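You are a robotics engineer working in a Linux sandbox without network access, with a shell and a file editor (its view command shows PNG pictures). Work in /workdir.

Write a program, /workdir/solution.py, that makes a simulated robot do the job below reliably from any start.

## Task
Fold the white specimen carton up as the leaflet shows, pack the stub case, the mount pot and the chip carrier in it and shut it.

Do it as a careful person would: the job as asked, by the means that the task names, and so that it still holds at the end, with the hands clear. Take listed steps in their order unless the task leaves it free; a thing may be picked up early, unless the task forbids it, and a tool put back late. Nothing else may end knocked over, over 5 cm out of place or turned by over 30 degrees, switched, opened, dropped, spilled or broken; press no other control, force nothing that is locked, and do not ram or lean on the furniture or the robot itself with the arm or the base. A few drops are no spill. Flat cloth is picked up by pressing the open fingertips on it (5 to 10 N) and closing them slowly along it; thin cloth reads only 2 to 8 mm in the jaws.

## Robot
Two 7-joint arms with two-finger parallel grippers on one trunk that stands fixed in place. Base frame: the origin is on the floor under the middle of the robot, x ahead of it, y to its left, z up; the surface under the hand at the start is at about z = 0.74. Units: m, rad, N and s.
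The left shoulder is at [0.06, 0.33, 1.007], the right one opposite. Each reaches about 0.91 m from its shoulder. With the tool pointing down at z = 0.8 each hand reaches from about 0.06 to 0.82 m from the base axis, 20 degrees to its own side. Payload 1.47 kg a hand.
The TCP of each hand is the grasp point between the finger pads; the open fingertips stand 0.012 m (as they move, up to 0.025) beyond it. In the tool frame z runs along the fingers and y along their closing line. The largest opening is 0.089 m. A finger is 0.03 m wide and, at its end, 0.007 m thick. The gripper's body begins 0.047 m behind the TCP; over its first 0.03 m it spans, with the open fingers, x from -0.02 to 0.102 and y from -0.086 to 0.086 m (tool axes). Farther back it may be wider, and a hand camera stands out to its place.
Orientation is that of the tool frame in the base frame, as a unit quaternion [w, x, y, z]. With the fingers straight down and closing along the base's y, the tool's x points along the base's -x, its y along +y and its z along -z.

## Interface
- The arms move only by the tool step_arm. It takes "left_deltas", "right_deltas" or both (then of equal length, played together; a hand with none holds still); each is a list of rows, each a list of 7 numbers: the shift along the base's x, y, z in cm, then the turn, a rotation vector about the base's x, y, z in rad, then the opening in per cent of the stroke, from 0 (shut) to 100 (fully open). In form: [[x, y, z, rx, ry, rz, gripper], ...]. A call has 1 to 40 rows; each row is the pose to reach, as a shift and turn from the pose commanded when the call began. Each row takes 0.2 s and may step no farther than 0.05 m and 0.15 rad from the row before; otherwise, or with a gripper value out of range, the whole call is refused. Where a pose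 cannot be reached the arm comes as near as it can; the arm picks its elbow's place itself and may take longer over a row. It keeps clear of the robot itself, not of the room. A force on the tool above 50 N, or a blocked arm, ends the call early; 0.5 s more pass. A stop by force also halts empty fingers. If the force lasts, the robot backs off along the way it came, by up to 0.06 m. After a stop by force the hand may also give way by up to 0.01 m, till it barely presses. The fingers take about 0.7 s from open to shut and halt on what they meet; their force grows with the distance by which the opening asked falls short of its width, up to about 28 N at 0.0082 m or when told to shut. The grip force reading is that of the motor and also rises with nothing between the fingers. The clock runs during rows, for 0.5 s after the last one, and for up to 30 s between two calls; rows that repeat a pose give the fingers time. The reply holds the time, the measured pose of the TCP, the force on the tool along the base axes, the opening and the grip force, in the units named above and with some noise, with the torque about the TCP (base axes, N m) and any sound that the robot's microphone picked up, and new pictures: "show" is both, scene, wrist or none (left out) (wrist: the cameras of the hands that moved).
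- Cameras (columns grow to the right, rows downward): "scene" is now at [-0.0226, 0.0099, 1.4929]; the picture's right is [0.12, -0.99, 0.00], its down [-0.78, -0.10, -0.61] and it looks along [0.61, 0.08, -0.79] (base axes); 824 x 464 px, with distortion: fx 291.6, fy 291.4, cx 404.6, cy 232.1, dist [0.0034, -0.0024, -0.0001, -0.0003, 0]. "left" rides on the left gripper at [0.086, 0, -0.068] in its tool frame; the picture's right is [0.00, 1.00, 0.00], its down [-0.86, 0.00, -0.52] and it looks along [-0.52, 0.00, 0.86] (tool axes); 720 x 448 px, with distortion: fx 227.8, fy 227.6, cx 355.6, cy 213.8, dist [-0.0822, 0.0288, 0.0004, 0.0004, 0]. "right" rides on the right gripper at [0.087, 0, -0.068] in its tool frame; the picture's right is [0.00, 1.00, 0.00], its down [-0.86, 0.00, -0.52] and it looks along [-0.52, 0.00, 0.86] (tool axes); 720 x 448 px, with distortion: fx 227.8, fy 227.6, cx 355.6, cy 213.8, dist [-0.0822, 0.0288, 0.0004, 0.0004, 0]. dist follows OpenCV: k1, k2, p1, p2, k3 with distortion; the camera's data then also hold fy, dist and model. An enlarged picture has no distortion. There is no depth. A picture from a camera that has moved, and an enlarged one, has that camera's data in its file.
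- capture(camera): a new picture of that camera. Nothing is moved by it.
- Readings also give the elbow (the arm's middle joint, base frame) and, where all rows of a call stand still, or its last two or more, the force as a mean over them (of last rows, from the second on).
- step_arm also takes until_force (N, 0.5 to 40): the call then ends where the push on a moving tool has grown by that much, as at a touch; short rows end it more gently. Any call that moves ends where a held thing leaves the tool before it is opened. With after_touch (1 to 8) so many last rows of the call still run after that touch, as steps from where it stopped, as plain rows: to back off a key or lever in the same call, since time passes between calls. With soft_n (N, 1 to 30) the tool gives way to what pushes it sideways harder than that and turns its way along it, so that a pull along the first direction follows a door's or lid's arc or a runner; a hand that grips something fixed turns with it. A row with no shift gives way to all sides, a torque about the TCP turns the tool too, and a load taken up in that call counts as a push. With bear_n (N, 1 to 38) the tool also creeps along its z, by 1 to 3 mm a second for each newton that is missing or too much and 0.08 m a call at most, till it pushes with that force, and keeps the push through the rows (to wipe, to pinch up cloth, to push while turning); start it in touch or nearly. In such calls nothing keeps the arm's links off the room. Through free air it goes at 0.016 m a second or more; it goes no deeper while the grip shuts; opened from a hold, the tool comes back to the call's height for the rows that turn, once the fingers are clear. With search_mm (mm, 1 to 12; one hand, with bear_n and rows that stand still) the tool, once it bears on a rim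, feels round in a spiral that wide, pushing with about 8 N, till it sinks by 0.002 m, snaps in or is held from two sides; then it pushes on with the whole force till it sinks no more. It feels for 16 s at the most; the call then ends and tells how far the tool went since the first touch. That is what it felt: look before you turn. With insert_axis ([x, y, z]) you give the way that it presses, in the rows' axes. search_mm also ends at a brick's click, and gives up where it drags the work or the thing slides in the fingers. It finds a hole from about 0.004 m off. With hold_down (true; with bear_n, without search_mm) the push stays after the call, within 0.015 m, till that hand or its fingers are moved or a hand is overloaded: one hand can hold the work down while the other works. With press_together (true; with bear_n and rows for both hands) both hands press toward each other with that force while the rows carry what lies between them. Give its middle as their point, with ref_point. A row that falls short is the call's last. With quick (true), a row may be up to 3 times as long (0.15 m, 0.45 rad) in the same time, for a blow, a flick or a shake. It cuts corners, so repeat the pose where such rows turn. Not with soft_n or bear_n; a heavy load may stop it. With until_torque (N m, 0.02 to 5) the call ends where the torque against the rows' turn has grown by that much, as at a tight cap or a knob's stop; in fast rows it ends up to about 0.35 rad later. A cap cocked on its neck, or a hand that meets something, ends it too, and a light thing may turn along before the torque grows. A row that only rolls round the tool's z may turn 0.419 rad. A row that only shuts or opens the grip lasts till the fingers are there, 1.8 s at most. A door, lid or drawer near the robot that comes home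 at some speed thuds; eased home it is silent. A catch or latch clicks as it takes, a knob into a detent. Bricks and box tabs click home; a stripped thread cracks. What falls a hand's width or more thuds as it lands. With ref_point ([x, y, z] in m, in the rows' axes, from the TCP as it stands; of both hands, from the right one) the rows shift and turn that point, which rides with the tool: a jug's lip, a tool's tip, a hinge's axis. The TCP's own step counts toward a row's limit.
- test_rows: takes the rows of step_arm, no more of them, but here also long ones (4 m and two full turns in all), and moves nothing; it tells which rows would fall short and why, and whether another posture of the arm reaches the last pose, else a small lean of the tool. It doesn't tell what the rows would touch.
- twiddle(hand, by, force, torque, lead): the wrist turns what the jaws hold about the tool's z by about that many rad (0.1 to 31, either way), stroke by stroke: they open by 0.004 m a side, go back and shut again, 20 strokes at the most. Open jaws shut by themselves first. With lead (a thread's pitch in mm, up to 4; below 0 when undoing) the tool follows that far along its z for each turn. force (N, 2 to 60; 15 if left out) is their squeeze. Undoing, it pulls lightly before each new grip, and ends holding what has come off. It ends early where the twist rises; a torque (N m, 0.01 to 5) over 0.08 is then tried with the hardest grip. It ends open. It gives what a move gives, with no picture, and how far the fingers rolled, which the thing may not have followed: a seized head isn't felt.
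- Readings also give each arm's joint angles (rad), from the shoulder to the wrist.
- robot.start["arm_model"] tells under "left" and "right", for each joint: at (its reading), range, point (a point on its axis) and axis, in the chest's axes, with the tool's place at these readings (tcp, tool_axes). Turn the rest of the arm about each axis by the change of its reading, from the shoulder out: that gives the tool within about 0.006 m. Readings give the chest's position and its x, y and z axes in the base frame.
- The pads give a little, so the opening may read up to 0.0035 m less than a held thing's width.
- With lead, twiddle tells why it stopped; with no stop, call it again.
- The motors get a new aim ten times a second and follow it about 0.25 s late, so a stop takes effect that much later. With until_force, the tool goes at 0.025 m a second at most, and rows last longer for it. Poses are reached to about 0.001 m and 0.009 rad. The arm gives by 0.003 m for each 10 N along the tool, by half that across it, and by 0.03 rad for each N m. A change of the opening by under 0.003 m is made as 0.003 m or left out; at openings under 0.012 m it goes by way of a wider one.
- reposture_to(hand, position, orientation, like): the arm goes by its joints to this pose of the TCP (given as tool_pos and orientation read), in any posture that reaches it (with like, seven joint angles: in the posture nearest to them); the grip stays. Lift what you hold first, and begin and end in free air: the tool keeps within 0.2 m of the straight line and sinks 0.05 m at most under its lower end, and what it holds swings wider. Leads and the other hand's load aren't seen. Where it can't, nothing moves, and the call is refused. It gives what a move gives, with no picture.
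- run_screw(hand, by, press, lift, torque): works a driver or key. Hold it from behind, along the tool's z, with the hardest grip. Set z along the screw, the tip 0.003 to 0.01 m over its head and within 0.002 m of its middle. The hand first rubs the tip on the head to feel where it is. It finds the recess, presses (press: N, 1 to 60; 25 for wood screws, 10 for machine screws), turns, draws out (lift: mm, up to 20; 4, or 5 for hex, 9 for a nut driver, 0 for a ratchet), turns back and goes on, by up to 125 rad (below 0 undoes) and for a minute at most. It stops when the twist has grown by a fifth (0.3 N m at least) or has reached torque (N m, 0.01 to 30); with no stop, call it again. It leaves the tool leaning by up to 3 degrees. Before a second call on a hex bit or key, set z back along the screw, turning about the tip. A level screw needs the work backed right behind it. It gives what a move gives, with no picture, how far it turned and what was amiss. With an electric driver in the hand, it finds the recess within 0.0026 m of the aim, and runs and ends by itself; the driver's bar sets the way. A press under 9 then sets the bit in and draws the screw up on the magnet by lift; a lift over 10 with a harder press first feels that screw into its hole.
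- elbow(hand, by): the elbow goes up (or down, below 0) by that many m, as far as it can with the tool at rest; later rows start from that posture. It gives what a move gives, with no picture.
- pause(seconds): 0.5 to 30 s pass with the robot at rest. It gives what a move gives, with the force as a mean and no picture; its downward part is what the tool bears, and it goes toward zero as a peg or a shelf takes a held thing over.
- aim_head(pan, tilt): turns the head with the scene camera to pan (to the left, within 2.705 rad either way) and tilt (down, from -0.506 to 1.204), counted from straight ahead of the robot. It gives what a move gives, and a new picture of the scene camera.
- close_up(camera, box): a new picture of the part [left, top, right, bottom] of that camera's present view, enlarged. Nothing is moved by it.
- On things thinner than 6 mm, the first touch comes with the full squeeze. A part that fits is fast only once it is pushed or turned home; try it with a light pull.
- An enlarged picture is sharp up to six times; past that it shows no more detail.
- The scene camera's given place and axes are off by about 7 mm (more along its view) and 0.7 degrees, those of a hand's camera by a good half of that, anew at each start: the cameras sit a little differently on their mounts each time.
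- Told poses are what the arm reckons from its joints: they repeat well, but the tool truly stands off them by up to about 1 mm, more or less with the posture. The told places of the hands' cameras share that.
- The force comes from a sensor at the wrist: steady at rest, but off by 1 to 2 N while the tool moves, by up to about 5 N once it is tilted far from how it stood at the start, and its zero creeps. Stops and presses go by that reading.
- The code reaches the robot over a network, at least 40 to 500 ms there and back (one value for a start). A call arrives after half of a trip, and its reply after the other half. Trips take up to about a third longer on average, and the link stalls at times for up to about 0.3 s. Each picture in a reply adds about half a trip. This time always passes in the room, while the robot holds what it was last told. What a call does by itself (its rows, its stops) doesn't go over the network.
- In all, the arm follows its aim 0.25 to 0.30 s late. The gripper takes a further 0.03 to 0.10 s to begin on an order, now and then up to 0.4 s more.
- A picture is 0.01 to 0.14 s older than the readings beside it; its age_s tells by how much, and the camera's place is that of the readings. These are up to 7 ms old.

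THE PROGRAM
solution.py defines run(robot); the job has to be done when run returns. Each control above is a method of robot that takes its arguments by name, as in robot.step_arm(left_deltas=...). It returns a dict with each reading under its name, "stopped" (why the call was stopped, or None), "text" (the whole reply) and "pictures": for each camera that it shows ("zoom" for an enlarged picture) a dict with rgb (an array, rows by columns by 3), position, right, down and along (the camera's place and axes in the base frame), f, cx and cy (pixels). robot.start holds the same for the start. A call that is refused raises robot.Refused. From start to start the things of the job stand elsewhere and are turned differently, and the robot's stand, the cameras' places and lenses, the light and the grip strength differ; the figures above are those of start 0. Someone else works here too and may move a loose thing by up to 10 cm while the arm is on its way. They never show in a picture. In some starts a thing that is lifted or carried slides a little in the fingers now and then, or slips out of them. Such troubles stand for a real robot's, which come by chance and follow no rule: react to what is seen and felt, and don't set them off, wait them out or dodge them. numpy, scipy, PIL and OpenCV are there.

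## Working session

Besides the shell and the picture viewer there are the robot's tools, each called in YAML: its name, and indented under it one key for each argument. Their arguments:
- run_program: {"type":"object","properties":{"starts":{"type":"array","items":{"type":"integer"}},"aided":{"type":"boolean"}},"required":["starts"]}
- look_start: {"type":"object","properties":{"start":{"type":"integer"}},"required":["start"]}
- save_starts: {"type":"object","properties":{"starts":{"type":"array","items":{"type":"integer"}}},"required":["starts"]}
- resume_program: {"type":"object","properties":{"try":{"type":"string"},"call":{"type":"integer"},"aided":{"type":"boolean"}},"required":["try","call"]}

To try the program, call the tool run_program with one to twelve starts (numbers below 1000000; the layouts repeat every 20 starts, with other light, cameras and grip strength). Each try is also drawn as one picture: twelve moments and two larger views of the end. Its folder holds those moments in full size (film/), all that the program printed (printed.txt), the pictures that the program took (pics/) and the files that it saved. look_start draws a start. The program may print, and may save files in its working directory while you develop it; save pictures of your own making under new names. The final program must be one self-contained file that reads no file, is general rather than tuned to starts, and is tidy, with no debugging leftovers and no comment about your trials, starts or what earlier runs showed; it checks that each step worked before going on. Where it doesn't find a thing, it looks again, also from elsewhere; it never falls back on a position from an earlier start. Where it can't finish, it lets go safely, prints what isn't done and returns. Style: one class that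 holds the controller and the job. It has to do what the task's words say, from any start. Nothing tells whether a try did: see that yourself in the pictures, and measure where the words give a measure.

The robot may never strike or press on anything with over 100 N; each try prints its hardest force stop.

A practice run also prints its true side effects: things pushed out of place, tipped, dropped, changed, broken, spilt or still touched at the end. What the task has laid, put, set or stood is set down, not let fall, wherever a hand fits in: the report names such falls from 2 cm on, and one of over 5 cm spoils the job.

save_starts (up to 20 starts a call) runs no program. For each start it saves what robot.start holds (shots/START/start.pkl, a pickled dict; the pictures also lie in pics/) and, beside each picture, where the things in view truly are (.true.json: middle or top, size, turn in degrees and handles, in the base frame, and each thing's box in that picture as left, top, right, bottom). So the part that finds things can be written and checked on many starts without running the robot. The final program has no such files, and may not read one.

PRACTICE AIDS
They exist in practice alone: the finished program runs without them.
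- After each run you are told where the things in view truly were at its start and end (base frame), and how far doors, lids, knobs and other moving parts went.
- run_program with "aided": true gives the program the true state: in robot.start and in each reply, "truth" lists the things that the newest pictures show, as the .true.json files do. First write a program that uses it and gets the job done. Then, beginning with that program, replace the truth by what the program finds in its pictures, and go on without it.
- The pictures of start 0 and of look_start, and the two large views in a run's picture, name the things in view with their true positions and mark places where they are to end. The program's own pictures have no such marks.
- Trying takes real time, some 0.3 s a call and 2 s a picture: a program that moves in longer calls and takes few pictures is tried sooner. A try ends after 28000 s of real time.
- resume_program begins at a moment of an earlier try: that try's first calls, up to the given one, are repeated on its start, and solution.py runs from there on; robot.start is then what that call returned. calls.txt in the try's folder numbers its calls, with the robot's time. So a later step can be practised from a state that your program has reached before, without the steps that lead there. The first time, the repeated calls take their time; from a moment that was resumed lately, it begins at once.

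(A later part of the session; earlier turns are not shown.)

```bash
cd /workdir; cat src/a_head.py src/a_model.py src/b_ctrl.py
```

```text
"""Fold the specimen carton, pack three items in it and shut it.

Lengths are in mm and angles in degrees. The carton's frame has its origin on the table under
the middle of the carton's base, y toward the lid, z up and x toward the far side wall.
"""
from contextlib import suppress
from itertools import product

import cv2
import numpy as np
from scipy.optimize import least_squares
from scipy.spatial.transform import Rotation

LEFT, RIGHT = 'left', 'right'
OTHER = {LEFT: RIGHT, RIGHT: LEFT}
SIDE = {LEFT: 1, RIGHT: -1}
UP = np.array([0.0, 0.0, 1.0])
FAR, NEAR, BACK, FRONT = (1, 0), (-1, 0), (0, 1), (0, -1)
EASY = {LEFT: FRONT, RIGHT: BACK}  # where each hand's camera points with a relaxed wrist
STROKE = 89.0
CARD = 3.0
GRIP = 7.0  # height of the fingertips over an item's bottom

# Half the thickness of the shut fingers (second row) at heights above their tip (first row).
FINGERS = np.array([[0, 8.9, 9, 42, 50, 58, 62, 65], [6, 6, 13, 13, 19, 33, 50, 56]])


def turn(axis, degrees):
    return Rotation.from_rotvec(np.radians(degrees) * np.asarray(axis, float)).as_matrix()


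def point(xy, z=0.0):
    return np.array([xy[0], xy[1], z], float)


def sincos(degrees):
    return np.sin(np.radians(degrees)), np.cos(np.radians(degrees))


def tool(camera, lean=(0, 0)):
    """Fingers down, the camera toward `camera`, the wrist leaning by `lean` toward x and y."""
    x = point(camera) / np.hypot(*camera)
    return turn([-lean[1], lean[0], 0], 1) @ np.column_stack([x, np.cross(-UP, x), -UP])


class Failed(Exception):
    """A step of the job could not be done."""


def mirrored(half):
    return half + [(-x, y) for x, y in reversed(half)]


def rim(outline):
    """Points every 4 mm round an outline, the same a little farther along it, and a little outside it."""
    rows = []
    for start, end in zip(np.array(outline), np.roll(outline, -1, axis=0)):
        length = np.linalg.norm(end - start)
        dx, dy = (end - start) / length
        count = max(1, round(length / 4))
        for x, y in start + np.outer(np.arange(0.5, count) / count, end - start):
            rows.append([(x, y, 0), (x + dx, y + dy, 0), (x + dy, y - dx, 0)])
    return np.swapaxes(rows, 0, 1)


# The blank's panels, parents first: parent, a point of the hinge, the way the panel runs from it, outline.
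PANELS = {
    'base': (None, (0, 0), BACK, mirrored([(81.5, -81.7), (81.5, 81.7)])),
    'front': ('base', (0, -81.7), FRONT, mirrored([(83.6, -130), (83.6, -81.7)])),
    'top': ('front', (0, -130), FRONT, mirrored([(79.5, -136), (79.5, -130)])),
    'inner': ('top', (0, -136), FRONT, mirrored([(27, -183.6), (30, -186.5), (60, -186.5), (63, -183.6),
                                                 (76.4, -183.6), (79.2, -136)])),
    'back': ('base', (0, 81.7), BACK, mirrored([(81.8, 81.7), (81.8, 130)])),
    'lid': ('back', (0, 130), BACK, mirrored([(77.7, 130), (77.7, 283)])),
    'flap': ('lid', (0, 283), BACK, mirrored([(72.3, 283), (60.7, 322)])),
}
for _side, _sign in (('far', 1), ('near', -1)):
    for _name, _parent, (_x, _y), _out, _outline in (
            ('side', 'base', (81.5, 0), (_sign, 0), [(81.5, -78), (130.4, -78), (130.4, 78), (81.5, 78)]),
            ('front ear', _side + ' side', (106, -78), FRONT,
             [(85.2, -139), (118.6, -139), (128.3, -118.5), (128.3, -78), (85.2, -78)]),
            ('back ear', _side + ' side', (106, 78), BACK,
             [(85, 78), (128, 78), (128, 113), (118.2, 133), (85, 133)]),
            ('wing', 'lid', (77, 220), (_sign, 0),
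             [(77.7, 135.3), (85, 137), (92, 141.3), (101, 150.8), (110, 164.5), (117.2, 179.5), (117.2, 259.8),
              (77.7, 275.7)])):
        PANELS[f'{_side} {_name}'] = (_parent, (_sign * _x, _y), _out,
                                      [(_sign * x, y) for x, y in _outline[::_sign]])
RIMS = {name: rim(panel[3]) for name, panel in PANELS.items()}

# How a flap is folded: its length, the hand that folds it, that hand's camera side and its lean at the end, the
# angle it is bent to and the least it may rest at, and the other hand's spot, camera side and lean as it holds.
# The wings rest square, to drop in by themselves; the lid's flap stays springy, to keep the lid shut.
FLAPS = {'far side': (49, RIGHT, BACK, 0, 151, 45, (-49.5, 0), FRONT, (-12, 25)),
         'near side': (49, LEFT, FRONT, 20, 151, 45, (49.5, 0), BACK, (0, -25)),
         'far wing': (40, LEFT, FRONT, 0, 182, 84, (-66, 220), BACK, (-15, -20)),
         'near wing': (40, RIGHT, BACK, 25, 182, 84, (55, 220), FRONT, (0, 25)),
         'flap': (39, LEFT, FAR, 25, 148, 45, (0, 142), FAR, (0, -8))}

# Angles of the folds with the front wall sprung back or locked, and with the lid shut or sprung back.
UNLOCKED = {'front': 45, 'top': 50, 'inner': 55}
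LOCKED = {'front': 89.5, 'top': 91, 'inner': 88, 'far side': 89.3, 'near side': 89.3,
          'far front ear': 90, 'near front ear': 90}
SHUT = {'back': 88, 'lid': 92, 'flap': 86}
SPRUNG = {'back': 52, 'lid': 53, 'flap': 64}

# Things to pack, in order: half length, half width, height, corner radius, and their place in the carton.
ITEMS = {'stub case': (36, 22, 20, 3, (-34, 2)), 'mount pot': (21, 21, 21, 21, (34, 30)),
         'chip carrier': (22, 22, 18, 3, (34, -26))}
COMPASS = np.array([(np.cos(angle), np.sin(angle)) for angle in np.radians(np.arange(5, 360, 10))])

# The part of the base frame's x and y that is mapped: corner, size and cell.
MAP = np.array([-150, -750]), (1300, 1500), 4

# Points of the carton that have to lie on the table; edges that are lifted, and so have to lie well on it or well
# over its rim; and points round the carton where the fingers need room.
BEARING = np.array([(-100, -78), (-100, 78), (-90, 220), (0, 335), (0, -200)])
LIFTED = np.array([(-130, -15), (-130, 15), (-117, 205), (-117, 235)])
WORK_ROOM = np.array([(140, y) for y in range(-139, 140, 20)] + [(161, y) for y in (-15, 0, 15)]
                     + [(147, y) for y in (205, 220, 235)]
                     + [(117, 180), (117, 260), (78, 283), (60, 322), (0, 355), (0, -215), (80, -184)])

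# Corners of the gripper's body, its camera and its drive, from the fingertips along the tool's axes.
HULL = np.array([(x, sign * y, -height) for sign in (1, -1)
                 for x, y, height in ((-20, 86, 67), (25, 86, 67), (108, 25, 83), (-65, 35, 107))])


class CartonJob:
    def __init__(self, robot):
        self.robot = robot
        self.reply = robot.start
        self.arms = robot.start['arm_model']
        self.chest = np.array(robot.start['chest position'])
        self.aim = {}  # per hand: commanded position, rotation and opening
        self.pressing = {}  # per hand that holds the work down: its sideways correction
        for hand in (LEFT, RIGHT):
            self.aim[hand] = (None, None, min(STROKE, 1000 * self.reply[hand + '_grip_width']))
            self.sync(hand)
        self.origin = np.array([0.0, 0.0, 740.0])
        self.yaw = 0.0
        self.angles = dict.fromkeys(PANELS, 0.0)
        self.loose = set()  # folds whose angle is not held by anything
        self.mounts = {camera: np.zeros(6) for camera in ('scene', LEFT, RIGHT)}
        self.last = {}  # per camera: its latest whole picture
        self.places = {}  # per item: x, y and turn where it was last seen
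        self.held = None  # the item in a hand, that hand, and its pose over where it took the item
        self.support = self.room = None
        self.clicks = 0

    # ------------------------------------------------------------------ frames and readings

    @property
    def axes(self):
        return turn(UP, self.yaw)

    def to_world(self, local):
        return self.origin + np.asarray(local, float) @ self.axes.T

    def to_carton(self, world):
        return (np.asarray(world, float) - self.origin) @ self.axes

    def measured(self, hand):
        w, x, y, z = self.reply[hand + '_orientation']
        return 1000 * np.array(self.reply[hand + '_tool_pos']), Rotation.from_quat([x, y, z, w]).as_matrix()

    def opening(self, hand):
        return 1000 * self.reply[hand + '_grip_width']

    def force(self, hand):
        return np.array(self.reply[hand + '_ft_force']) @ self.axes

    @staticmethod
    def finger_length(opening):
        return 25 - 12 * (opening / STROKE) ** 2

    def tip(self, hand):
        position, rotation = self.measured(hand)
        return self.to_carton(position + rotation[:, 2] * self.finger_length(self.opening(hand)))

    def pose(self, tip, rotation, opening=0.0):
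        """The hand's pose that puts the fingertips' middle at `tip`, given in the carton's frame."""
        rotation = self.axes @ rotation
        return self.to_world(tip) - rotation[:, 2] * self.finger_length(opening), rotation, opening

    def shifted(self, hand, shift=(0, 0, 0), opening=None):
        position, rotation, now = self.aim[hand]
        return position + self.axes @ shift, rotation, now if opening is None else opening

    def sync(self, hand):
        self.aim[hand] = (*self.measured(hand), self.aim[hand][2])

    def call(self, control, **arguments):
        reply = getattr(self.robot, control)(**arguments)
        if 'left_tool_pos' in reply:
            self.reply = reply
        self.clicks += sum(line.count('click') for line in reply['text'].split('\n') if 'heard' in line)
        return reply

    # ------------------------------------------------------------------ moving

    def rows(self, hand, way, step):
        rows = []
        position, rotation, opening = self.aim[hand]
        for goal in way:
            spin = Rotation.from_matrix(goal[1] @ rotation.T).as_rotvec(degrees=True)
            count = max(1, int(np.ceil(max(np.linalg.norm(goal[0] - position) / step,
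                                           np.linalg.norm(spin) / 7.5) - 1e-6)))
            rows += [(position + u * (goal[0] - position), turn(spin, u) @ rotation,
                      opening + u * (goal[2] - opening)) for u in np.arange(1, count + 1) / count]
            position, rotation, opening = goal
        return rows

    def move_both(self, ways, step=40.0, **options):
        """Take each hand through its poses. Tells whether a touch that was asked for ended the motion."""
        rows = {hand: self.rows(hand, way, step) for hand, way in ways.items()}
        count = max(map(len, rows.values()))
        rows = {hand: way + way[-1:] * (count - len(way)) for hand, way in rows.items()}
        done = 0
        while done < count:
            deltas = {}
            for hand, way in rows.items():
                start, facing, _ = self.aim[hand]
                deltas[hand + '_deltas'] = [
                    [*((position - start) / 10).tolist(),
                     *Rotation.from_matrix(rotation @ facing.T).as_rotvec().tolist(),
                     float(np.clip(100 * opening / STROKE, 0, 100))]
                    for position, rotation, opening in way[done:done + 40]]
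            reply = self.call('step_arm', **deltas, **options)
            stop = reply['stopped']
            for hand, way in rows.items():
                self.aim[hand] = way[done:done + 40][-1]
                if stop or 'bear_n' in options:
                    self.sync(hand)
            if stop and 'left the tool' in stop:
                done += max(0, int(stop.split('row ')[1].split()[0]) - 1)
            elif stop and 'changed by as much' in stop:
                return True
            elif stop:
                raise Failed(stop)
            elif 'out of reach' in reply['text'] and any(
                    np.linalg.norm(self.measured(hand)[0] - self.aim[hand][0]) > 15 for hand in rows):
                raise Failed('a pose is out of reach')
            else:
                done += 40
        return False

    def move(self, hand, way, step=40.0, **options):
        return self.move_both({hand: way}, step, **options)

    def stay(self, hand, rows):
        return [self.aim[hand]] * rows

    def kinematics(self, hand, joints):
        """The tool's position (m), rotation and Jacobian at these joint angles."""
        arm = self.arms[hand]
        axes = np.array(arm['axis'])
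        turns = Rotation.from_rotvec(axes * (joints - arm['at'])[:, None]).as_matrix()
        rotation, shift = np.eye(3), np.zeros(3)
        points, directions = [], []
        for pivot, axis, spin in zip(np.array(arm['point']) + self.chest, axes, turns):
            points.append(rotation @ pivot + shift)
            directions.append(rotation @ axis)
            shift = shift + rotation @ (pivot - spin @ pivot)
            rotation = rotation @ spin
        position = rotation @ (arm['tcp'] + self.chest) + shift
        jacobian = np.vstack([np.cross(directions, position - np.array(points)).T, np.transpose(directions)])
        return position, rotation @ np.transpose(arm['tool_axes']), jacobian

    def posture(self, hand, pose):
        """Joint angles for a pose with the elbow up, and how far (mm) they fall short of it."""
        arm = self.arms[hand]
        low, high = np.transpose(arm['range'])
        goal = pose[0] / 1000
        away = goal - self.chest - arm['point'][0]
        weights = np.array([1, 1, 1, 0.3, 0.3, 0.3])
        found = []
        for roll in (-2, 0, 2):
            joints = np.array([np.arctan2(away[1], away[0]) * arm['axis'][0][2], 0.4, 0, 1.6, 0, 1.2, roll])
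            for count in range(40):
                position, rotation, jacobian = self.kinematics(hand, joints)
                error = weights * np.r_[goal - position, Rotation.from_matrix(pose[1] @ rotation.T).as_rotvec()]
                jacobian = jacobian * weights[:, None]
                inverse = jacobian.T @ np.linalg.inv(jacobian @ jacobian.T + 1e-4 * np.eye(6))
                wish = np.clip(low + 0.4 - joints, 0, None) - np.clip(joints - high + 0.4, 0, None)
                wish[2] -= joints[2] * (count < 30)
                change = inverse @ error + 0.3 * (wish - inverse @ jacobian @ wish)
                joints = np.clip(joints + change / max(1, np.abs(change).max() / 0.3), low + 0.03, high - 0.03)
            short = 1000 * np.linalg.norm(error)
            found.append((short + 0.1 * abs(joints[6]) + 0.1 * abs(joints[2]), short, joints))
        _, short, joints = min(found, key=lambda entry: entry[0])
        return joints, short

    def reaches(self, hand, pose):
        """Whether the arm reaches a pose and the air above it with a little to spare."""
        away = point(pose[0] - 1000 * (self.chest + self.arms[hand]['point'][0]))
        return self.posture(hand, (pose[0] + 6 * away / np.linalg.norm(away) + 100 * UP, pose[1]))[1] < 1

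    def reposture(self, hand, pose):
        x, y, z, w = Rotation.from_matrix(pose[1]).as_quat().tolist()
        try:
            self.call('reposture_to', hand=hand, position=(pose[0] / 1000).tolist(), orientation=[w, x, y, z],
                      like=self.posture(hand, pose)[0].tolist())
        except self.robot.Refused:
            return False
        self.sync(hand)
        return True

    def travel(self, hand, xy, rotation, opening=0.0, z=110.0):
        """Rise, then go through free air to a point over the work, ending with the elbow up."""
        goal = self.pose(point(xy, z), rotation, opening)
        rise = self.origin[2] + 135 - self.aim[hand][0][2]
        if rise > 2:
            self.move(hand, [self.shifted(hand, UP * rise)])
        if not self.reposture(hand, goal):
            self.reposture(hand, (1000 * np.array([0.42, 0.2 * SIDE[hand], 0.98]), goal[1]))
            if not self.reposture(hand, goal):
                raise Failed('the arm finds no way')
        if np.linalg.norm(self.aim[hand][0] - goal[0]) > 2 or abs(opening - self.aim[hand][2]) > 1:
            self.move(hand, [goal])
        self.aim[hand] = goal

    def parked(self, hand):
        return np.linalg.norm(self.to_world(self.tip(hand)) - [330, 370 * SIDE[hand], self.origin[2] + 180]) < 30

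    def park(self, *hands):
        for hand in hands or (LEFT, RIGHT):
            if not self.parked(hand):
                self.travel(hand, self.to_carton([330, 370 * SIDE[hand], 0]), self.axes.T @ tool(EASY[hand]),
                            self.aim[hand][2], 180)

    def press(self, hand, way, force):
        self.pressing.setdefault(hand, np.zeros(3))
        self.move(hand, way, step=2, bear_n=force, hold_down=True, insert_axis=[0, 0, -1])

    def hold(self, hand, xy, rotation, forces, opening=0.0, z=CARD, bias=(0, 0)):
        """Come down on the carton and keep it pressed to the table without pushing it aside."""
        self.move(hand, [self.pose(point(xy, z + 12), rotation, opening)])
        rest = self.force(hand)
        self.move(hand, [self.pose(point(xy, z - 6), rotation, opening)], until_force=2)
        for force in np.atleast_1d(forces).tolist():
            self.press(hand, self.stay(hand, 4), force)
            correction = point((self.force(hand) - rest)[:2] + bias) / 1.5
            self.pressing[hand] += correction
            self.press(hand, [self.shifted(hand, correction)] * 3, force)
        if abs(self.tip(hand)[2] - z) > 12:
            raise Failed('the finger has missed its spot on the carton')

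    def release(self, hand, rise=55.0):
        back = 16 * UP - self.pressing.pop(hand, np.zeros(3))
        self.move(hand, [self.shifted(hand, back), self.shifted(hand, back + rise * UP)], step=8)
        self.sync(hand)
```

```bash
cd /workdir; cat src/c_see.py
```

```text
    # ------------------------------------------------------------------ pictures

    def look(self, camera, at=None):
        """A picture, enlarged round the points `at` if given, with maps of the table's wood and of white card."""
        if at is None:
            view = self.call('capture', camera=camera)['pictures'][camera]
        else:
            pixels = self.project(self.last[camera], at)
            size = np.array(self.last[camera]['red'].shape[::-1])
            half = size / 2 * np.clip((np.ptp(pixels, axis=0) / size).max(), 0.2, 0.9)
            middle = np.clip((pixels.min(0) + pixels.max(0)) / 2, half + 1, size - half - 1)
            box = np.r_[middle - half, middle + half].astype(int).tolist()
            view = self.call('close_up', camera=camera, box=box)['pictures']['zoom']
        rgb = cv2.GaussianBlur(view['rgb'].astype(np.float32), (0, 0), 0.7)
        red, green, blue = np.moveaxis(rgb, -1, 0)
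        ratio = cv2.blur(blue, (5, 5)) / cv2.blur(red + 1, (5, 5))
        wood = float(np.percentile(ratio[red > 50], 7 if at is None else 20))
        table = (abs(ratio / wood - 1.02) < 0.15) & (red > 40) & (abs(green / (red + 1) / wood ** 0.45 - 1) < 0.15)
        view = {'fy': view['f'], 'dist': np.zeros(5), **view, 'camera': camera, 'rgb': rgb, 'red': red.copy(),
                'wood': wood, 'table': np.float32(table), 'card': np.maximum(blue / wood - red, 0) / 0.48}
        if at is None:
            self.last[camera] = view
        return view

    def camera_frame(self, view):
        """The camera's place and axes, corrected for how it really sits on its mount."""
        mount = self.mounts[view['camera']]
        axes = np.array([view['right'], view['down'], view['along']])
        shift, spin = mount.reshape(2, 3) @ (np.eye(3) if view['camera'] == 'scene' else axes)
        return 1000 * np.array(view['position']) + shift, axes @ turn(spin, 1)

    def project(self, view, world):
        eye, axes = self.camera_frame(view)
        x, y, depth = np.moveaxis((world - eye) @ axes.T, -1, 0)
        x, y = np.array([x, y]) / np.maximum(depth, np.hypot(x, y) / 4)
        k1, k2, p1, p2, _ = view['dist']
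        r2 = x * x + y * y
        scale = 1 + k1 * r2 + k2 * r2 * r2 + 2 * p1 * y + 2 * p2 * x
        return np.stack([view['cx'] + view['f'] * (x * scale + p2 * r2),
                         view['cy'] + view['fy'] * (y * scale + p1 * r2)], -1)

    @staticmethod
    def sample(image, pixels):
        return cv2.remap(image, pixels.astype(np.float32), None, cv2.INTER_LINEAR, borderValue=0)

    def top_view(self, view, image, corner, size, step, z=0.0):
        """The image as it lies on the level `z` above the table; rows run along the base's x."""
        grid = np.moveaxis(np.mgrid[0:size[0]:step, 0:size[1]:step, 0:1][..., 0], 0, -1)
        return self.sample(image, self.project(view, grid + point(corner, self.origin[2] + z)))

    # ------------------------------------------------------------------ the carton in pictures

    def frames(self):
        """For each panel, the rotation and shift from the flat blank to where it is now."""
        frames = {None: (self.axes, self.origin)}
        for name, (parent, hinge, out, _) in PANELS.items():
            rotation, shift = frames[parent]
            if self.angles[name]:
                bend, hinge = turn([out[1], -out[0], 0], self.angles[name]), point(hinge, CARD / 2)
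                rotation, shift = rotation @ bend, shift + rotation @ (hinge - bend @ hinge)
            frames[name] = rotation, shift
        return frames

    def outline(self, view, names=PANELS):
        """Points round the panels' faces that are turned to the camera, and points just beyond them."""
        frames, eye = self.frames(), self.camera_frame(view)[0]
        found = []
        for name in names:
            rotation, shift = frames[name]
            face = CARD * UP * ((eye - shift) @ rotation[:, 2] > CARD / 2)
            found.append((RIMS[name] + face) @ rotation.T + shift)
        return np.concatenate(found, axis=1)

    def profiles(self, view, points, reach):
        """Across each outline point: its pixel, the way out, and how clearly card ends at each offset."""
        pixels, along, beyond = self.project(view, points)
        normals = (along - pixels)[:, ::-1] * [1, -1]
        normals *= np.sign(((beyond - pixels) * normals).sum(1))[:, None]
        normals /= np.linalg.norm(normals, axis=1)[:, None] + 1e-9
        lines = pixels[:, None] + np.arange(-reach - 2, reach + 3)[:, None] * normals[:, None]
        card, red = self.sample(view['card'], lines), self.sample(view['red'], lines)
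        inside, outside = card[:, :-4], card[:, 4:]
        steps = (inside - outside) / (inside + 8) * (inside > np.maximum(0.6 * red[:, :-4], 30))
        lit = self.sample(view['red'], pixels[:, None] + (reach + np.array([[3], [6], [9]])) * normals[:, None])
        return pixels, normals, steps * (lit.max(1, keepdims=True) > 0.35 * inside), card[:, 1:-3] - card[:, 3:-1]

    def edges(self, view, reach):
        """Match the model's visible edges in a picture. Also returns how many of them could be expected."""
        points = self.outline(view)
        pixels, normals, steps, slopes = self.profiles(view, points, reach)
        owner = np.repeat(np.arange(1, len(PANELS) + 1), [RIMS[name].shape[1] for name in PANELS])
        eye = self.camera_frame(view)[0]
        drawn = np.zeros(view['card'].shape, np.uint8)
        for index in sorted(set(owner), key=lambda index: (
                points[0, owner == index, 2].max() > self.origin[2] + 15,
                -np.linalg.norm(points[0, owner == index].mean(0) - eye))):
            cv2.fillPoly(drawn, [np.round(pixels[owner == index]).astype(np.int32)], int(index))
        inner, outer = (cv2.remap(drawn, (pixels + offset * normals)[None].astype(np.float32), None,
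                                  cv2.INTER_NEAREST)[0] for offset in (-1.5, 4))
        usable = (inner == owner) & ((outer == 0) | (points[0, :, 2] > self.origin[2] + 15))
        strength = slopes * (steps > 0.45) / (1 + (np.arange(-reach, reach + 1) / reach) ** 2)
        best = np.clip(strength.argmax(1), 1, 2 * reach - 1)
        before, peak, after = (slopes[np.arange(len(best)), best + shift] for shift in (-1, 0, 1))
        offsets = best - reach + 0.5 * (after - before) / np.maximum(2 * peak - before - after, 1e-3)
        matched = usable & (strength.max(1) > 0) & (peak >= np.maximum(before, after))
        expected = usable & (outer == 0) & (self.sample(view['table'], (pixels + 5 * normals)[None])[0] > 0.9)
        return np.flatnonzero(matched), (pixels + offsets[:, None] * normals)[matched], normals[matched], expected

    def fit(self, views, reaches=(12, 6, 3, 2), cameras=(), freedom=30.0):
        """Adjust the carton's place, its loose folds and these cameras' mounts to the pictures; tell how well."""
        loose = sorted(self.loose)
        start = np.concatenate([self.origin[:2], [self.yaw], [self.angles[name] for name in loose]]
                               + [self.mounts[camera] for camera in cameras])
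        spread = np.array([freedom, freedom, freedom / 3] + [8] * len(loose) + [5, 5, 5, 0.5, 0.5, 0.5] * len(cameras))

        def misses(change, matches):
            state = start + spread * change
            self.origin[:2], self.yaw = state[:2], state[2]
            self.angles.update(zip(loose, state[3:]))
            self.mounts.update(zip(cameras, state[3 + len(loose):].reshape(-1, 6)))
            return [((self.project(view, self.outline(view)[0, index]) - targets) * normals).sum(1)
                    for view, (index, targets, normals, _) in zip(views, matches)]

        change = np.zeros(len(start))
        for reach in reaches:
            matches = [self.edges(view, reach) for view in views]
            for _ in range(3):
                errors = np.concatenate(misses(change, matches))
                slopes = np.transpose([(np.concatenate(misses(change + 0.002 * unit, matches)) - errors) / 0.002
                                       for unit in np.eye(len(start))])
                weighted = slopes.T * 0.3 / (1 + (errors / (0.25 * reach)) ** 2)
                change = change - np.linalg.solve(weighted @ slopes + np.eye(len(start)), weighted @ errors + change)
            misses(change, matches)
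        return self.agreement(views)

    def agreement(self, views):
        """How much of the outline is seen, against how much lies on bare table, across or along the carton."""
        found, missed = np.zeros(2), np.zeros(2)
        for view in views:
            points = self.outline(view)
            pixels, normals, _, _ = self.profiles(view, points, 0)
            index, targets, _, expected = self.edges(view, 8)
            errors = np.full(len(pixels), np.inf)
            errors[index] = np.linalg.norm(pixels[index] - targets, axis=1)
            scale = view['f'] / np.linalg.norm(points[0] - self.camera_frame(view)[0], axis=1)
            seen = errors < np.maximum(1.5, 3 * scale)
            bare = self.sample(view['table'], (pixels - 3 * normals)[None])[0] > 0.5
            ways = np.abs((points[1] - points[0]) @ self.axes[:, :2]) > 0.7
            found += ways[expected & seen].sum(0)
            missed += ways[expected & bare & ~seen].sum(0)
        return (found / np.maximum(found + missed, 15)).min()

    def fold_angle(self, views, name):
        """Try the whole range of one fold against the pictures and keep the angle that fits best."""
        scores = {}
        moved = [name] + [other for other in PANELS if PANELS[other][0] == name and not self.angles[other]]
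        for angle in range(-10, 125):
            self.angles[name] = float(angle)
            scores[angle] = sum(np.clip(self.profiles(view, self.outline(view, moved), 0)[2], 0, None).sum()
                                for view in views)
        self.angles[name] = float(max(scores, key=scores.get))
        return self.angles[name]

    def search(self, view):
        """Slide and turn the carton's silhouette over a top view of the whole work place."""
        (corner, _, step), half = MAP, 88
        card = self.top_view(view, np.clip(view['card'] / (view['red'] + 25), 0.3, 0.75), *MAP)
        eye, best = self.camera_frame(view)[0], (-np.inf,)
        for self.yaw in range(-180, 180, 3):
            shape = np.zeros((2 * half + 1, 2 * half + 1), np.float32)
            for name in PANELS:
                rays = self.outline(view, [name])[0] - eye
                ground = eye + rays * (self.origin[2] - eye[2]) / rays[:, 2:] - self.origin
                cv2.fillPoly(shape, [np.round(ground[:, 1::-1] / step + half).astype(np.int32)], 1)
            ring = cv2.dilate(shape, np.ones((11, 11))) - shape
            _, score, _, (column, row) = cv2.minMaxLoc(
                cv2.matchTemplate(card, shape / shape.sum() - ring / ring.sum(), cv2.TM_CCORR))
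            best = max(best, (score, self.yaw, row + half, column + half))
        self.yaw, self.origin[:2] = best[1], corner + step * np.array(best[2:])

    def locate(self, reaches=(12, 6, 3, 2)):
        """Find the carton again, from the head and from the hands that are over it."""
        views = [self.look(hand) for hand in (LEFT, RIGHT) if not self.parked(hand)] + [self.look('scene')]
        before = self.origin.copy(), self.yaw, dict(self.angles)
        if self.fit(views, reaches) < 0.55:
            self.origin, self.yaw, self.angles = before
            raise Failed('the carton is not where it was')

    # ------------------------------------------------------------------ the table and the items in pictures

    def map_table(self, view):
        """Map how far each place lies inside the table's edge, and how far from what else stands on it."""
        red = self.top_view(view, view['red'], *MAP)
        wood = self.top_view(view, view['table'], *MAP) > 0.5
        wood &= red > 0.62 * np.percentile(red[wood], 85)
        wood = cv2.morphologyEx(wood.astype(np.uint8), cv2.MORPH_OPEN, np.ones((3, 3)))
        _, labels, sizes, _ = cv2.connectedComponentsWithStats(wood)
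        table = np.zeros_like(wood)
        corners = cv2.boxPoints(cv2.minAreaRect(cv2.findNonZero(np.uint8(wood & (sizes[labels, 4] > 1000)))))
        cv2.fillConvexPoly(table, np.round(corners).astype(np.int32), 1)
        shapes = [self.outline(view, [name])[0] for name in PANELS]
        shapes += [np.vstack([self.footprint(name, place, z=self.origin[2] + z) for z in (0, ITEMS[name][2])])
                   for name, place in self.places.items()]
        drawn = np.zeros_like(view['red'])
        for shape in shapes:
            cv2.fillConvexPoly(drawn, cv2.convexHull(np.round(self.project(view, shape)).astype(np.int32)), 1)
        known = cv2.dilate(self.top_view(view, drawn, *MAP), np.ones((7, 7))) > 0.5
        things = np.uint8(cv2.erode(table, np.ones((21, 21))) & (1 - wood) & ~known)
        things = cv2.morphologyEx(things, cv2.MORPH_OPEN, np.ones((7, 7)))
        middle = cv2.erode(table, np.ones((75, 75)))  # grown again with round corners, as corners may be cut off
        outside, self.room = (MAP[2] * cv2.distanceTransform(1 - mask, cv2.DIST_L2, 5) for mask in (middle, things))
        self.support = 37 * MAP[2] - outside

    def on_map(self, chart, world):
        cells = (np.asarray(world)[..., 1::-1] - MAP[0][::-1]) / MAP[2]
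        return self.sample(chart, cells.reshape(len(cells), -1, 2)).reshape(cells.shape[:-1])

    def clearance(self, world, but=None):
        """How far these points are from the items and from what else stands on the table."""
        room = self.on_map(self.room, world)
        for name, place in self.places.items():
            if name != but:
                half_length, half_width, _, radius, _ = ITEMS[name]
                local = np.abs((world[..., :2] - place[:2]) @ turn(UP, place[2])[:2, :2])
                beyond = np.maximum(local - [half_length - radius, half_width - radius], 0)
                room = np.minimum(room, np.linalg.norm(beyond, axis=-1) - radius)
        return room

    @staticmethod
    def footprint(name, place, margin=0.0, z=0.0):
        """Points round an item that stands at x, y and turn."""
        half_length, half_width, _, radius, _ = ITEMS[name]
        points = np.sign(COMPASS) * [half_length - radius, half_width - radius] + (radius + margin) * COMPASS
        return point(place, z) + points @ turn(UP, place[2])[:, :2].T

    def spot(self, view, name, near=None):
        """Note an item's x, y and turn in the base frame, from its colour and white label. Tells if it is seen."""
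        red, green, blue = np.moveaxis(view['rgb'] / [1, view['wood'] ** 0.45, view['wood']], -1, 0)
        tint = 2.7 * green - 1.7 * red - blue  # zero for wood and for white, so a gloss does not hide it
        colour = {'stub case': (blue > 2 * red + 10) & (blue > 1.4 * green),
                  'mount pot': (tint > 0.22 * red + 8) & (blue < red) & (green < 1.35 * red),
                  'chip carrier': (tint > 0.5 * red + 8) & (green > 1.42 * red + 5) & (blue < 1.3 * green)}[name]
        corner, size = (np.array([150, -650]), (850, 1150)) if near is None else (near[:2] - 170, (340, 340))
        height = ITEMS[name][2]
        mask = np.uint8(self.top_view(view, np.float32(colour), corner, size, 1, height / 2) > 0.4)
        mask = cv2.morphologyEx(mask, cv2.MORPH_CLOSE, np.ones((9, 9)))
        eye = self.camera_frame(view)[0] - self.origin[2] * UP
        blur = 0.6 + 0.7 * eye[2] / view['f']

        def misses(place, extent):
            rays = self.footprint(name, place, place[3])[:, :2] - eye[:2]
            seen = np.vstack([eye[:2] + rays * (eye[2] - height / 2) / (eye[2] - z) for z in (0, height)])
            return np.r_[(seen @ COMPASS.T).max(0) - extent, 3 * (place[3] + blur)]

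        def labelled(place):
            pixels = self.project(view, point(place, self.origin[2] + height) + 9 * np.c_[COMPASS, np.zeros(36)])[None]
            return np.percentile(self.sample(view['card'], pixels) / (self.sample(view['red'], pixels) + 8), 75) > 0.7

        fits = []
        for contour in cv2.findContours(mask, cv2.RETR_EXTERNAL, cv2.CHAIN_APPROX_SIMPLE)[0]:
            hull = cv2.convexHull(contour)
            if 900 < cv2.contourArea(hull) < 9000:
                hull = corner + hull[:, 0, ::-1]
                fits += [least_squares(misses, [*hull.mean(0), yaw, 0], args=((hull @ COMPASS.T).max(0),),
                                       x_scale=[1, 1, 2, 1]) for yaw in (10, 55, 100, 145)]
        best = min((fit for fit in fits if labelled(fit.x)), key=lambda fit: fit.cost, default=None)
        self.debug = [(fit.x, np.sqrt(np.mean(fit.fun ** 2))) for fit in fits]
        if best is None or np.sqrt(np.mean(best.fun ** 2)) > 1 + blur:
            return False
        self.places[name] = best.x[:3]
        return True
```

```bash
cd /workdir; cat src/d_fold.py
```

```text
    # ------------------------------------------------------------------ single flaps

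    def lift_edge(self, hand, hinge, out, length, rotation, top=50):
        """Push on a flat flap's edge and carry it up along its arc, so that it rests raised. Tells if it came."""
        hinge, out = point(hinge), point(out)

        def beside(radius, z):
            return self.pose(hinge + out * (radius + 6) + UP * z, rotation)

        push = dict(bear_n=14, insert_axis=(-self.axes @ out).tolist())
        arc = [length * (UP * s - out * (1 - c)) for s, c in zip(*sincos(np.linspace(0, top, 21)[1:]))]
        for _ in range(3):
            self.move(hand, [beside(length + 5, 45), beside(length + 5, 8)])
            touched = self.move(hand, [beside(length + 5, -5)], until_force=2)
            z = self.tip(hand)[2] - 2.5 if touched else -3.5
            self.move(hand, [beside(length + 5, z), beside(length - 2, z)], step=2.5)
            self.move(hand, self.stay(hand, 3), **push)
            self.move(hand, [self.shifted(hand, shift) for shift in arc], **push)
            if (self.tip(hand) - hinge) @ out > length / 4:
                self.move(hand, [self.shifted(hand, 30 * out)], step=10)
                self.sync(hand)
                return True
            self.note('slid over')
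        return False

    def crease(self, hand, hinge, out, length, camera, angle, lean=0):
        """Bend a raised flap over to `angle` and let it spring back slowly."""
        hinge, out = point(hinge), point(out)

        def behind(now):
            s, c = sincos(now)
            radius = np.interp(now, [0.75 * angle, 0.88 * angle], [length - 21, 27])
            tilt = np.interp(now, [70, 115], [0, lean])
            z = max(2, length * s - 19.5) if now <= 90 else 1.5 + radius * s - 1.5 * c
            along = np.linspace(0, length, 200)
            height = 1.5 + along * s - 1.5 * c - z
            gaps = along * c + 1.5 * s + np.interp(height, *FINGERS) - height * sincos(tilt)[0]
            reach = radius * c + 6 if now > 135 else gaps[height >= 0].max()
            return self.pose(hinge + out * reach + UP * z, tool(camera, tilt * out))

        way = [self.pose(hinge + out * (length + 17) + UP * z, tool(camera)) for z in (25, 2.5)]
        self.move(hand, way + [behind(now) for now in np.r_[np.arange(18, angle, 6), angle, angle]], step=10)
        self.note(' deep')
        rest = 0.55 * min(angle, 172) - 10
        self.move(hand, [behind(now) for now in np.r_[np.arange(angle, rest + 20, -6), np.arange(rest + 20, rest - 12, -2)]])
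        self.note(' eased')
        self.move(hand, [self.shifted(hand, 8 * out), self.shifted(hand, 12 * out + 60 * UP)], step=20)

    def confirm(self, name, least, *views):
        """See that a fold has taken, in these views and new ones from both hands."""
        self.loose.add(name)
        if self.fold_angle([*views, self.look(LEFT), self.look(RIGHT)], name) < least:
            raise Failed(f'the {name} rests at {self.angles[name]:.0f} degrees')

    def fold_flap(self, name):
        """One hand holds the carton down while the other folds the flap."""
        length, hand, camera, lean, angle, least, spot, *holding = FLAPS[name]
        (_, hinge, out, _), holder, holding = PANELS[name], OTHER[hand], tool(*holding)
        self.park(hand)
        self.travel(holder, spot, holding)
        self.travel(hand, np.add(hinge, np.multiply(out, length + 10)), tool(camera))
        self.locate()
        self.hold(holder, spot, holding, 30, bias=np.multiply(out, 4))
        self.locate()
        if self.angles[name] < 12:
            self.lift_edge(hand, hinge, out, length, tool(camera))
        self.crease(hand, hinge, out, length, camera, angle, lean)
        low_view = self.look(holder)
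        self.release(holder)
        self.confirm(name, least, low_view)
        self.note(name)

    # ------------------------------------------------------------------ the tray

    def fold_ear(self, hand, across, along, gap):
        """One finger sweeps the ear round and pinches it to its wall, which the other finger backs."""
        rotation = tool(EASY[hand])

        def jaws(inner, y, outer, z=10):
            return self.pose([across * (inner + outer) / 2, along * y, z], rotation, outer - inner)

        self.travel(hand, (across * 127, along * 124), rotation)
        self.locate()
        sweep = [(127, 124, 127), (105, 124, 119), (85, 122, 116), (68, 113, 116),
                 (58, 100, 116), (54, 85, 116), (54, 65, 116), (58, 50, 116)]
        self.move(hand, [jaws(*row) for row in sweep], step=12)
        pinch = [(63, 47, 113), (68, 45, 110), (72, 45, 104), (76, 45, 98), (77, 45, 91)] + [(85, 45, 85)] * 4
        self.move(hand, [jaws(min(inner, 85 - gap), y, outer) for inner, y, outer in pinch])
        leave = [(72, 45, 90), (66, 45, 96), (58, 47, 102), (54, 52, 108), (50, 62, 114), (50, 80, 114),
                 (50, 96, 114)]
        self.move(hand, [jaws(min(inner, 85 - gap), y, outer) for inner, y, outer in leave]
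                  + [jaws(50, 96, 114, 85)], step=12)
        self.note('ear')

    def fold_ears(self, end):
        hand, along, spot, gap, least = (RIGHT, -1, (0, 200), 26, 68) if end == 'front' else (LEFT, 1, (0, -160), 8, 78)
        holder = OTHER[hand]
        self.park(hand)
        self.travel(holder, spot, tool(EASY[holder]), STROKE)
        self.locate()
        self.hold(holder, spot, tool(EASY[holder]), 20, STROKE)
        for side, across in (('far', 1), ('near', -1)):
            if self.angles[f'{side} {end} ear'] < least:
                self.fold_ear(hand, across, along, gap)
                self.confirm(f'{side} {end} ear', least)
        self.release(holder)
        self.park(holder)

    def astride(self, y, z, opening=0.0, lean=0.0, x=0.0):
        """The right hand over the front wall, with the tip of its inner finger at y and z."""
        s, c = sincos(lean)
        return self.pose([x, y - opening / 2 * c, z - opening / 2 * s + x / 12],
                         tool(FAR, (x / 3, -lean)), opening)

    def raise_front(self):
        holding = tool(FAR, (0, 25))
        self.travel(LEFT, (0, 45), holding)
        self.travel(RIGHT, (0, -194), tool(FAR))
        self.locate()
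        self.hold(LEFT, (0, 45), holding, 30, bias=(0, -2))
        self.locate()
        if self.angles['front'] < 20 and not self.lift_edge(RIGHT, (0, -130), FRONT, 53.5, tool(FAR), top=58):
            raise Failed("the finger slides over the card's edge")
        under = [(-200, 20), (-200, 2.5), (-190, 2.5), (-184, 10), (-175, 20), (-164, 28), (-154, 36),
                 (-141, 47), (-126, 58), (-106, 66, 0, 8), (-86, 68, 0, 15), (-70, 66, 0, 20), (-60, 62, 0, 20)]
        self.move(RIGHT, [self.astride(*row) for row in under], step=5.5)
        self.release(LEFT)
        self.note('front up')

    def square_sides(self):
        """Press both back ears down with the open left hand, which pulls the sides upright."""
        rotation = tool(BACK, (0, 6))

        def on_ears(x, z):
            return self.pose([0, 77, z], rotation, min(STROKE, 2 * (x - 6)))

        self.move(LEFT, [self.pose([0, 77, 85], tool(FAR, (0, 25)))]
                  + [self.pose([0, 77, 85], tool(sincos(90 - spin), (0, 25 - 19 * spin / 90)))
                     for spin in (30, 60)] + [self.pose([0, 77, 85], rotation, STROKE)])
        arc = zip(*sincos(np.r_[np.arange(72, 92.1, 2), 92, 92]))
        self.move(LEFT, [on_ears(51, 57)] + [on_ears(81.5 + 42 * c - 44.5 * s, 1 + 42 * s + 44.5 * c) for s, c in arc])
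        self.note('squared')

    def roll_over(self):
        """The outer finger goes behind the front wall while the inner one folds the inner wall down."""
        self.move(RIGHT, [self.astride(*row) for row in
                          ((-53, 57, 0, 14), (-49, 50, 0, 7), (-48, 45, 0, 0), (-49, 51, 0, -6), (-50, 54, 0, -12))],
                  step=4)
        self.note('closed')
        self.move(RIGHT, [self.astride(-50, 54, opening, -12) for opening in range(6, 46, 6)])
        self.note('opened')
        self.move(RIGHT, [self.astride(*row) for row in
                          ((-49, 53, 44, -6), (-49, 52, 44, 0), (-48, 51, 44, 6), (-48, 51, 42, 12),
                           (-48, 50, 41, 18), (-47, 50, 42, 24), (-46, 49, 44, 30))])
        self.note('tilted')
        way = []
        for angle in range(95, 151, 5):
            s, c = sincos(angle)
            lean = np.interp(angle, [95, 120, 150], [30, 25, 12])
            radius = np.interp(angle, [95, 150], [30, 33])
            y = -75.5 + radius * s - 1.5 * c
            way.append(self.astride(y, 50 + radius * c + 1.5 * s, (y + 84) / sincos(lean)[1], lean))
        self.move(RIGHT, way)
        self.note('150')

    def hold_base(self):
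        holding = tool(FAR, (0, 28))
        self.move(LEFT, [self.pose([0, y, z], holding) for y, z in ((90, 85), (25, 60))])
        self.hold(LEFT, (0, 25), holding, 35)
        self.note('held')

    def seat_tabs(self):
        """Pinch the inner wall against the front wall, which brings its tabs over their slots."""
        self.move(RIGHT, [self.astride(*row) for row in
                          ((-57, 15, 29, 6, 20), (-57, 12, 28, 3, 45), (-58, 7, 26, 2, 45), (-61, 6, 23, 1, 45))], step=3)
        self.note('low')
        self.move(RIGHT, [self.astride(y, z, y + 84, 0, 45) for y, z in ((-64, 7), (-67, 9), (-70, 11), (-73, 13))
                          for _ in range(3)] + [self.astride(-78.5, 11, 0, 0, 45)] * 4)
        self.note('pinch %.1f' % self.opening(RIGHT))

    def click_tabs(self):
        """While the right hand keeps its pinch, the left presses on the wall's top."""
        self.release(LEFT)
        self.move(LEFT, [self.pose([-60 * u, 60, 95], tool(sincos(90 + 90 * u), (-10 * u, 28 - 13 * u)))
                         for u in (0, 0.3, 0.6, 1)])
        self.note('turned')
        rotation = tool(FRONT, (-10, 15))
        y = self.tip(RIGHT)[1]
        self.move(LEFT, [self.pose([-60, y, 85], rotation)])
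        with suppress(Failed):  # a miss shows in that nothing clicks
            self.hold(LEFT, (-60, y), rotation, (12, 26), z=54)
        self.note('press %d' % self.clicks)
        for _ in range(4):
            self.move(RIGHT, [self.shifted(RIGHT, opening=13)] * 3)
            self.note('loose %.1f' % self.opening(RIGHT))
            if self.clicks > 1:
                break
            self.move(RIGHT, [self.shifted(RIGHT, opening=0)] * 5)
            self.note('gap %.1f %d' % (self.opening(RIGHT), self.reply['right_finger_force']))
        self.move(RIGHT, [self.shifted(RIGHT, opening=22)] * 3)
        self.note('free')
        self.release(LEFT, 20)
        self.move(LEFT, [self.pose([-60, 100, 120], rotation)])

    def fold_front(self):
        self.clicks = 0
        self.raise_front()
        self.angles.update(UNLOCKED)
        self.loose |= set(UNLOCKED)
        self.square_sides()
        self.roll_over()
        self.move(LEFT, [self.shifted(LEFT, UP * rise, opening) for rise, opening in ((5, 69), (12, 85), (50, 85))],
                  step=5)
        self.hold_base()
        for _ in range(3):
            self.seat_tabs()
            self.click_tabs()
            if self.clicks > 1:
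                break
            self.hold_base()
        self.move(RIGHT, [self.astride(-58, z, 40, 0, 45) for z in (15, 90)], step=15)
        self.note('clicked %d' % self.clicks)
        if not self.clicks:
            raise Failed('the tabs did not click')
        self.let_go()
        self.angles.update(LOCKED)
        self.loose -= set(LOCKED)

    # ------------------------------------------------------------------ the lid

    def on_lid(self, wall, lid, radius, lean):
        """The shut left fingers touching the lid's outside, `radius` from its hinge."""
        s, c = sincos(wall + lid)
        along, normal = np.array([c, s]), np.array([s, -c])
        heights = np.r_[0, np.arange(9, 120.0)]
        s, c = sincos(lean)
        side = np.outer(heights, [s, c]) + np.outer(np.interp(heights, *FINGERS), [-c, s])
        beside = (radius + side @ along <= 154.5) | (heights == 0)
        s, c = sincos(wall)
        tip = [81.7 + 48.3 * c, 1.5 + 48.3 * s] + radius * along + (1.5 - (side @ normal)[beside].min()) * normal
        return self.pose([0, *tip], tool(FAR, (0, lean)))

    def crease_back(self, grip, rotation):
        """Lift the lid by its flap, which creases the back wall, and lower it till it rests ajar."""
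        hinge = np.array([0, 81.7, 1.5])

        def swung(angle, pull, back=0, opening=0):
            swing = turn([1, 0, 0], angle)
            position, facing, _ = self.pose(hinge + swing @ (grip - hinge + [0, pull, 0]), swing @ rotation)
            return position - back * facing[:, 2], facing, opening

        self.move(LEFT, [self.pose(grip - 6 * rotation[:, 2], rotation, 36)]
                  + [self.pose(grip, rotation, opening) for opening in (24, 12, 6, 0, 0, 0)])
        self.move(LEFT, [swung(angle, 3) for angle in range(0, 61, 3)]
                  + [swung(angle, (angle - 18) / 20) for angle in range(57, 17, -3)])
        self.move(LEFT, [swung(18, 0, 0, 12), swung(18, 0, 0, 22), swung(18, 0, 0, 36), swung(18, 0, 50, 36)], step=15)
        self.note('lid raised')

    def raise_lid(self):
        """The right finger holds the front wall's top, while the left gets under the lid and pushes it over."""
        rotation, holding = tool(FAR, (0, 18)), tool(FAR, (0, -48))
        grip = np.array([0, 283, 1.5]) - 13 * rotation[:, 2]
        above = grip - 90 * rotation[:, 2]
        self.travel(LEFT, above, rotation, 36, above[2])
        self.travel(RIGHT, (0, -73), holding)
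        self.locate()
        self.move(RIGHT, [self.pose([0, -73, 72], holding)])
        self.locate()
        self.hold(RIGHT, (0, -73), holding, 20, z=55)
        self.locate()
        if self.angles['back'] < 25:
            self.crease_back(grip, rotation)
        round_flap = [(320, 130, 15), (330, 100, 30), (325, 40, 45)]
        self.move(LEFT, [self.pose([0, y, z], tool(FAR, (0, lean))) for y, z, lean in round_flap])
        under = [self.pose([0, y, 7], tool(FAR, (0, 45))) for y in (305, 270)]
        arc = [(12, 0, 135, 45), (20, 0, 135, 45), (27, 3, 135, 45), (35, 8, 135, 45), (44, 14, 130, 45),
               (52, 22, 120, 45), (60, 28, 95, 42), (70, 28, 60, 37), (80, 25, 30, 30), (88, 22, 15, 25)]
        self.move(LEFT, under + [self.on_lid(*row) for row in arc], step=11)
        self.note('back up')
        self.angles.update(SPRUNG)
        self.loose |= {'back', 'lid'}
        over = [(90, 40, 25, 20), (90, 48, 45, 20), (90, 55, 72, 20), (90, 64, 70, 20), (90, 70, 69, 20)]
        self.move(LEFT, [self.on_lid(*row) for row in over], step=5)
        self.note('lid 70')

    def tuck_flap(self):
        """The finger on the front wall rolls upright and so guides the flap in behind that wall."""
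        contact = self.to_world(self.tip(RIGHT) - [0, 4, 2])
        self.sync(RIGHT)
        position, rotation, _ = self.aim[RIGHT]
        rolls = [turn(self.axes[:, 0], -angle) for angle in np.r_[np.linspace(2, 31, 15), 31]]
        self.move(RIGHT, [(contact + roll @ (position - contact), roll @ rotation, 0) for roll in rolls],
                  bear_n=14, hold_down=True, insert_axis=[0, 0, -1])
        self.note('rolled')
        if self.tip(RIGHT)[2] < 44:
            raise Failed('the finger has slipped off the front wall')
        self.move(LEFT, [self.on_lid(90, lid, 68, 20) for lid in (75, 80, 84)], step=3)
        self.note('lid 84')
        self.pressing.pop(RIGHT)
        self.move(RIGHT, [self.shifted(RIGHT, shift) for shift in ((0, -2, 12), (0, -15, 20), (0, -90, 50))], step=8)

    def shut_lid(self):
        if self.angles['lid'] < 75:
            self.raise_lid()
            self.tuck_flap()
        else:
            self.travel(LEFT, (0, 16), tool(FAR, (0, 20)))
            self.move(LEFT, [self.on_lid(90, 75, 66, 20)])
        self.move(LEFT, [self.on_lid(90, lid, 66, 20) for lid in (86, 87, 88, 89, 90, 90)], step=4)
        self.note('lid 90')
        self.move(LEFT, [self.shifted(LEFT, 6 * UP), self.shifted(LEFT, 40 * UP)], step=4)
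        self.park()
        self.angles.update(SHUT)
        self.look('scene')
        view = self.look('scene', self.to_world(list(product((-130, 130), (-130, 230), (0, 190)))))
        top = self.project(view, self.to_world(np.moveaxis(np.mgrid[-65:66:3, -60:66:3, 52:53][..., 0], 0, -1)))
        colours = self.sample(view['rgb'], top).reshape(-1, 3)
        colours /= colours.sum(1, keepdims=True)
        coloured = np.mean(np.abs(colours - np.median(colours, axis=0)).max(1) > 0.06)
        self.note('coloured %.3f' % coloured)
        if coloured > 0.11:
            self.angles.update(SPRUNG)
            raise Failed('the lid has sprung open')
        if self.fold_angle([view], 'lid') < 85:
            raise Failed('the lid stands ajar')
        self.note('shut')
```

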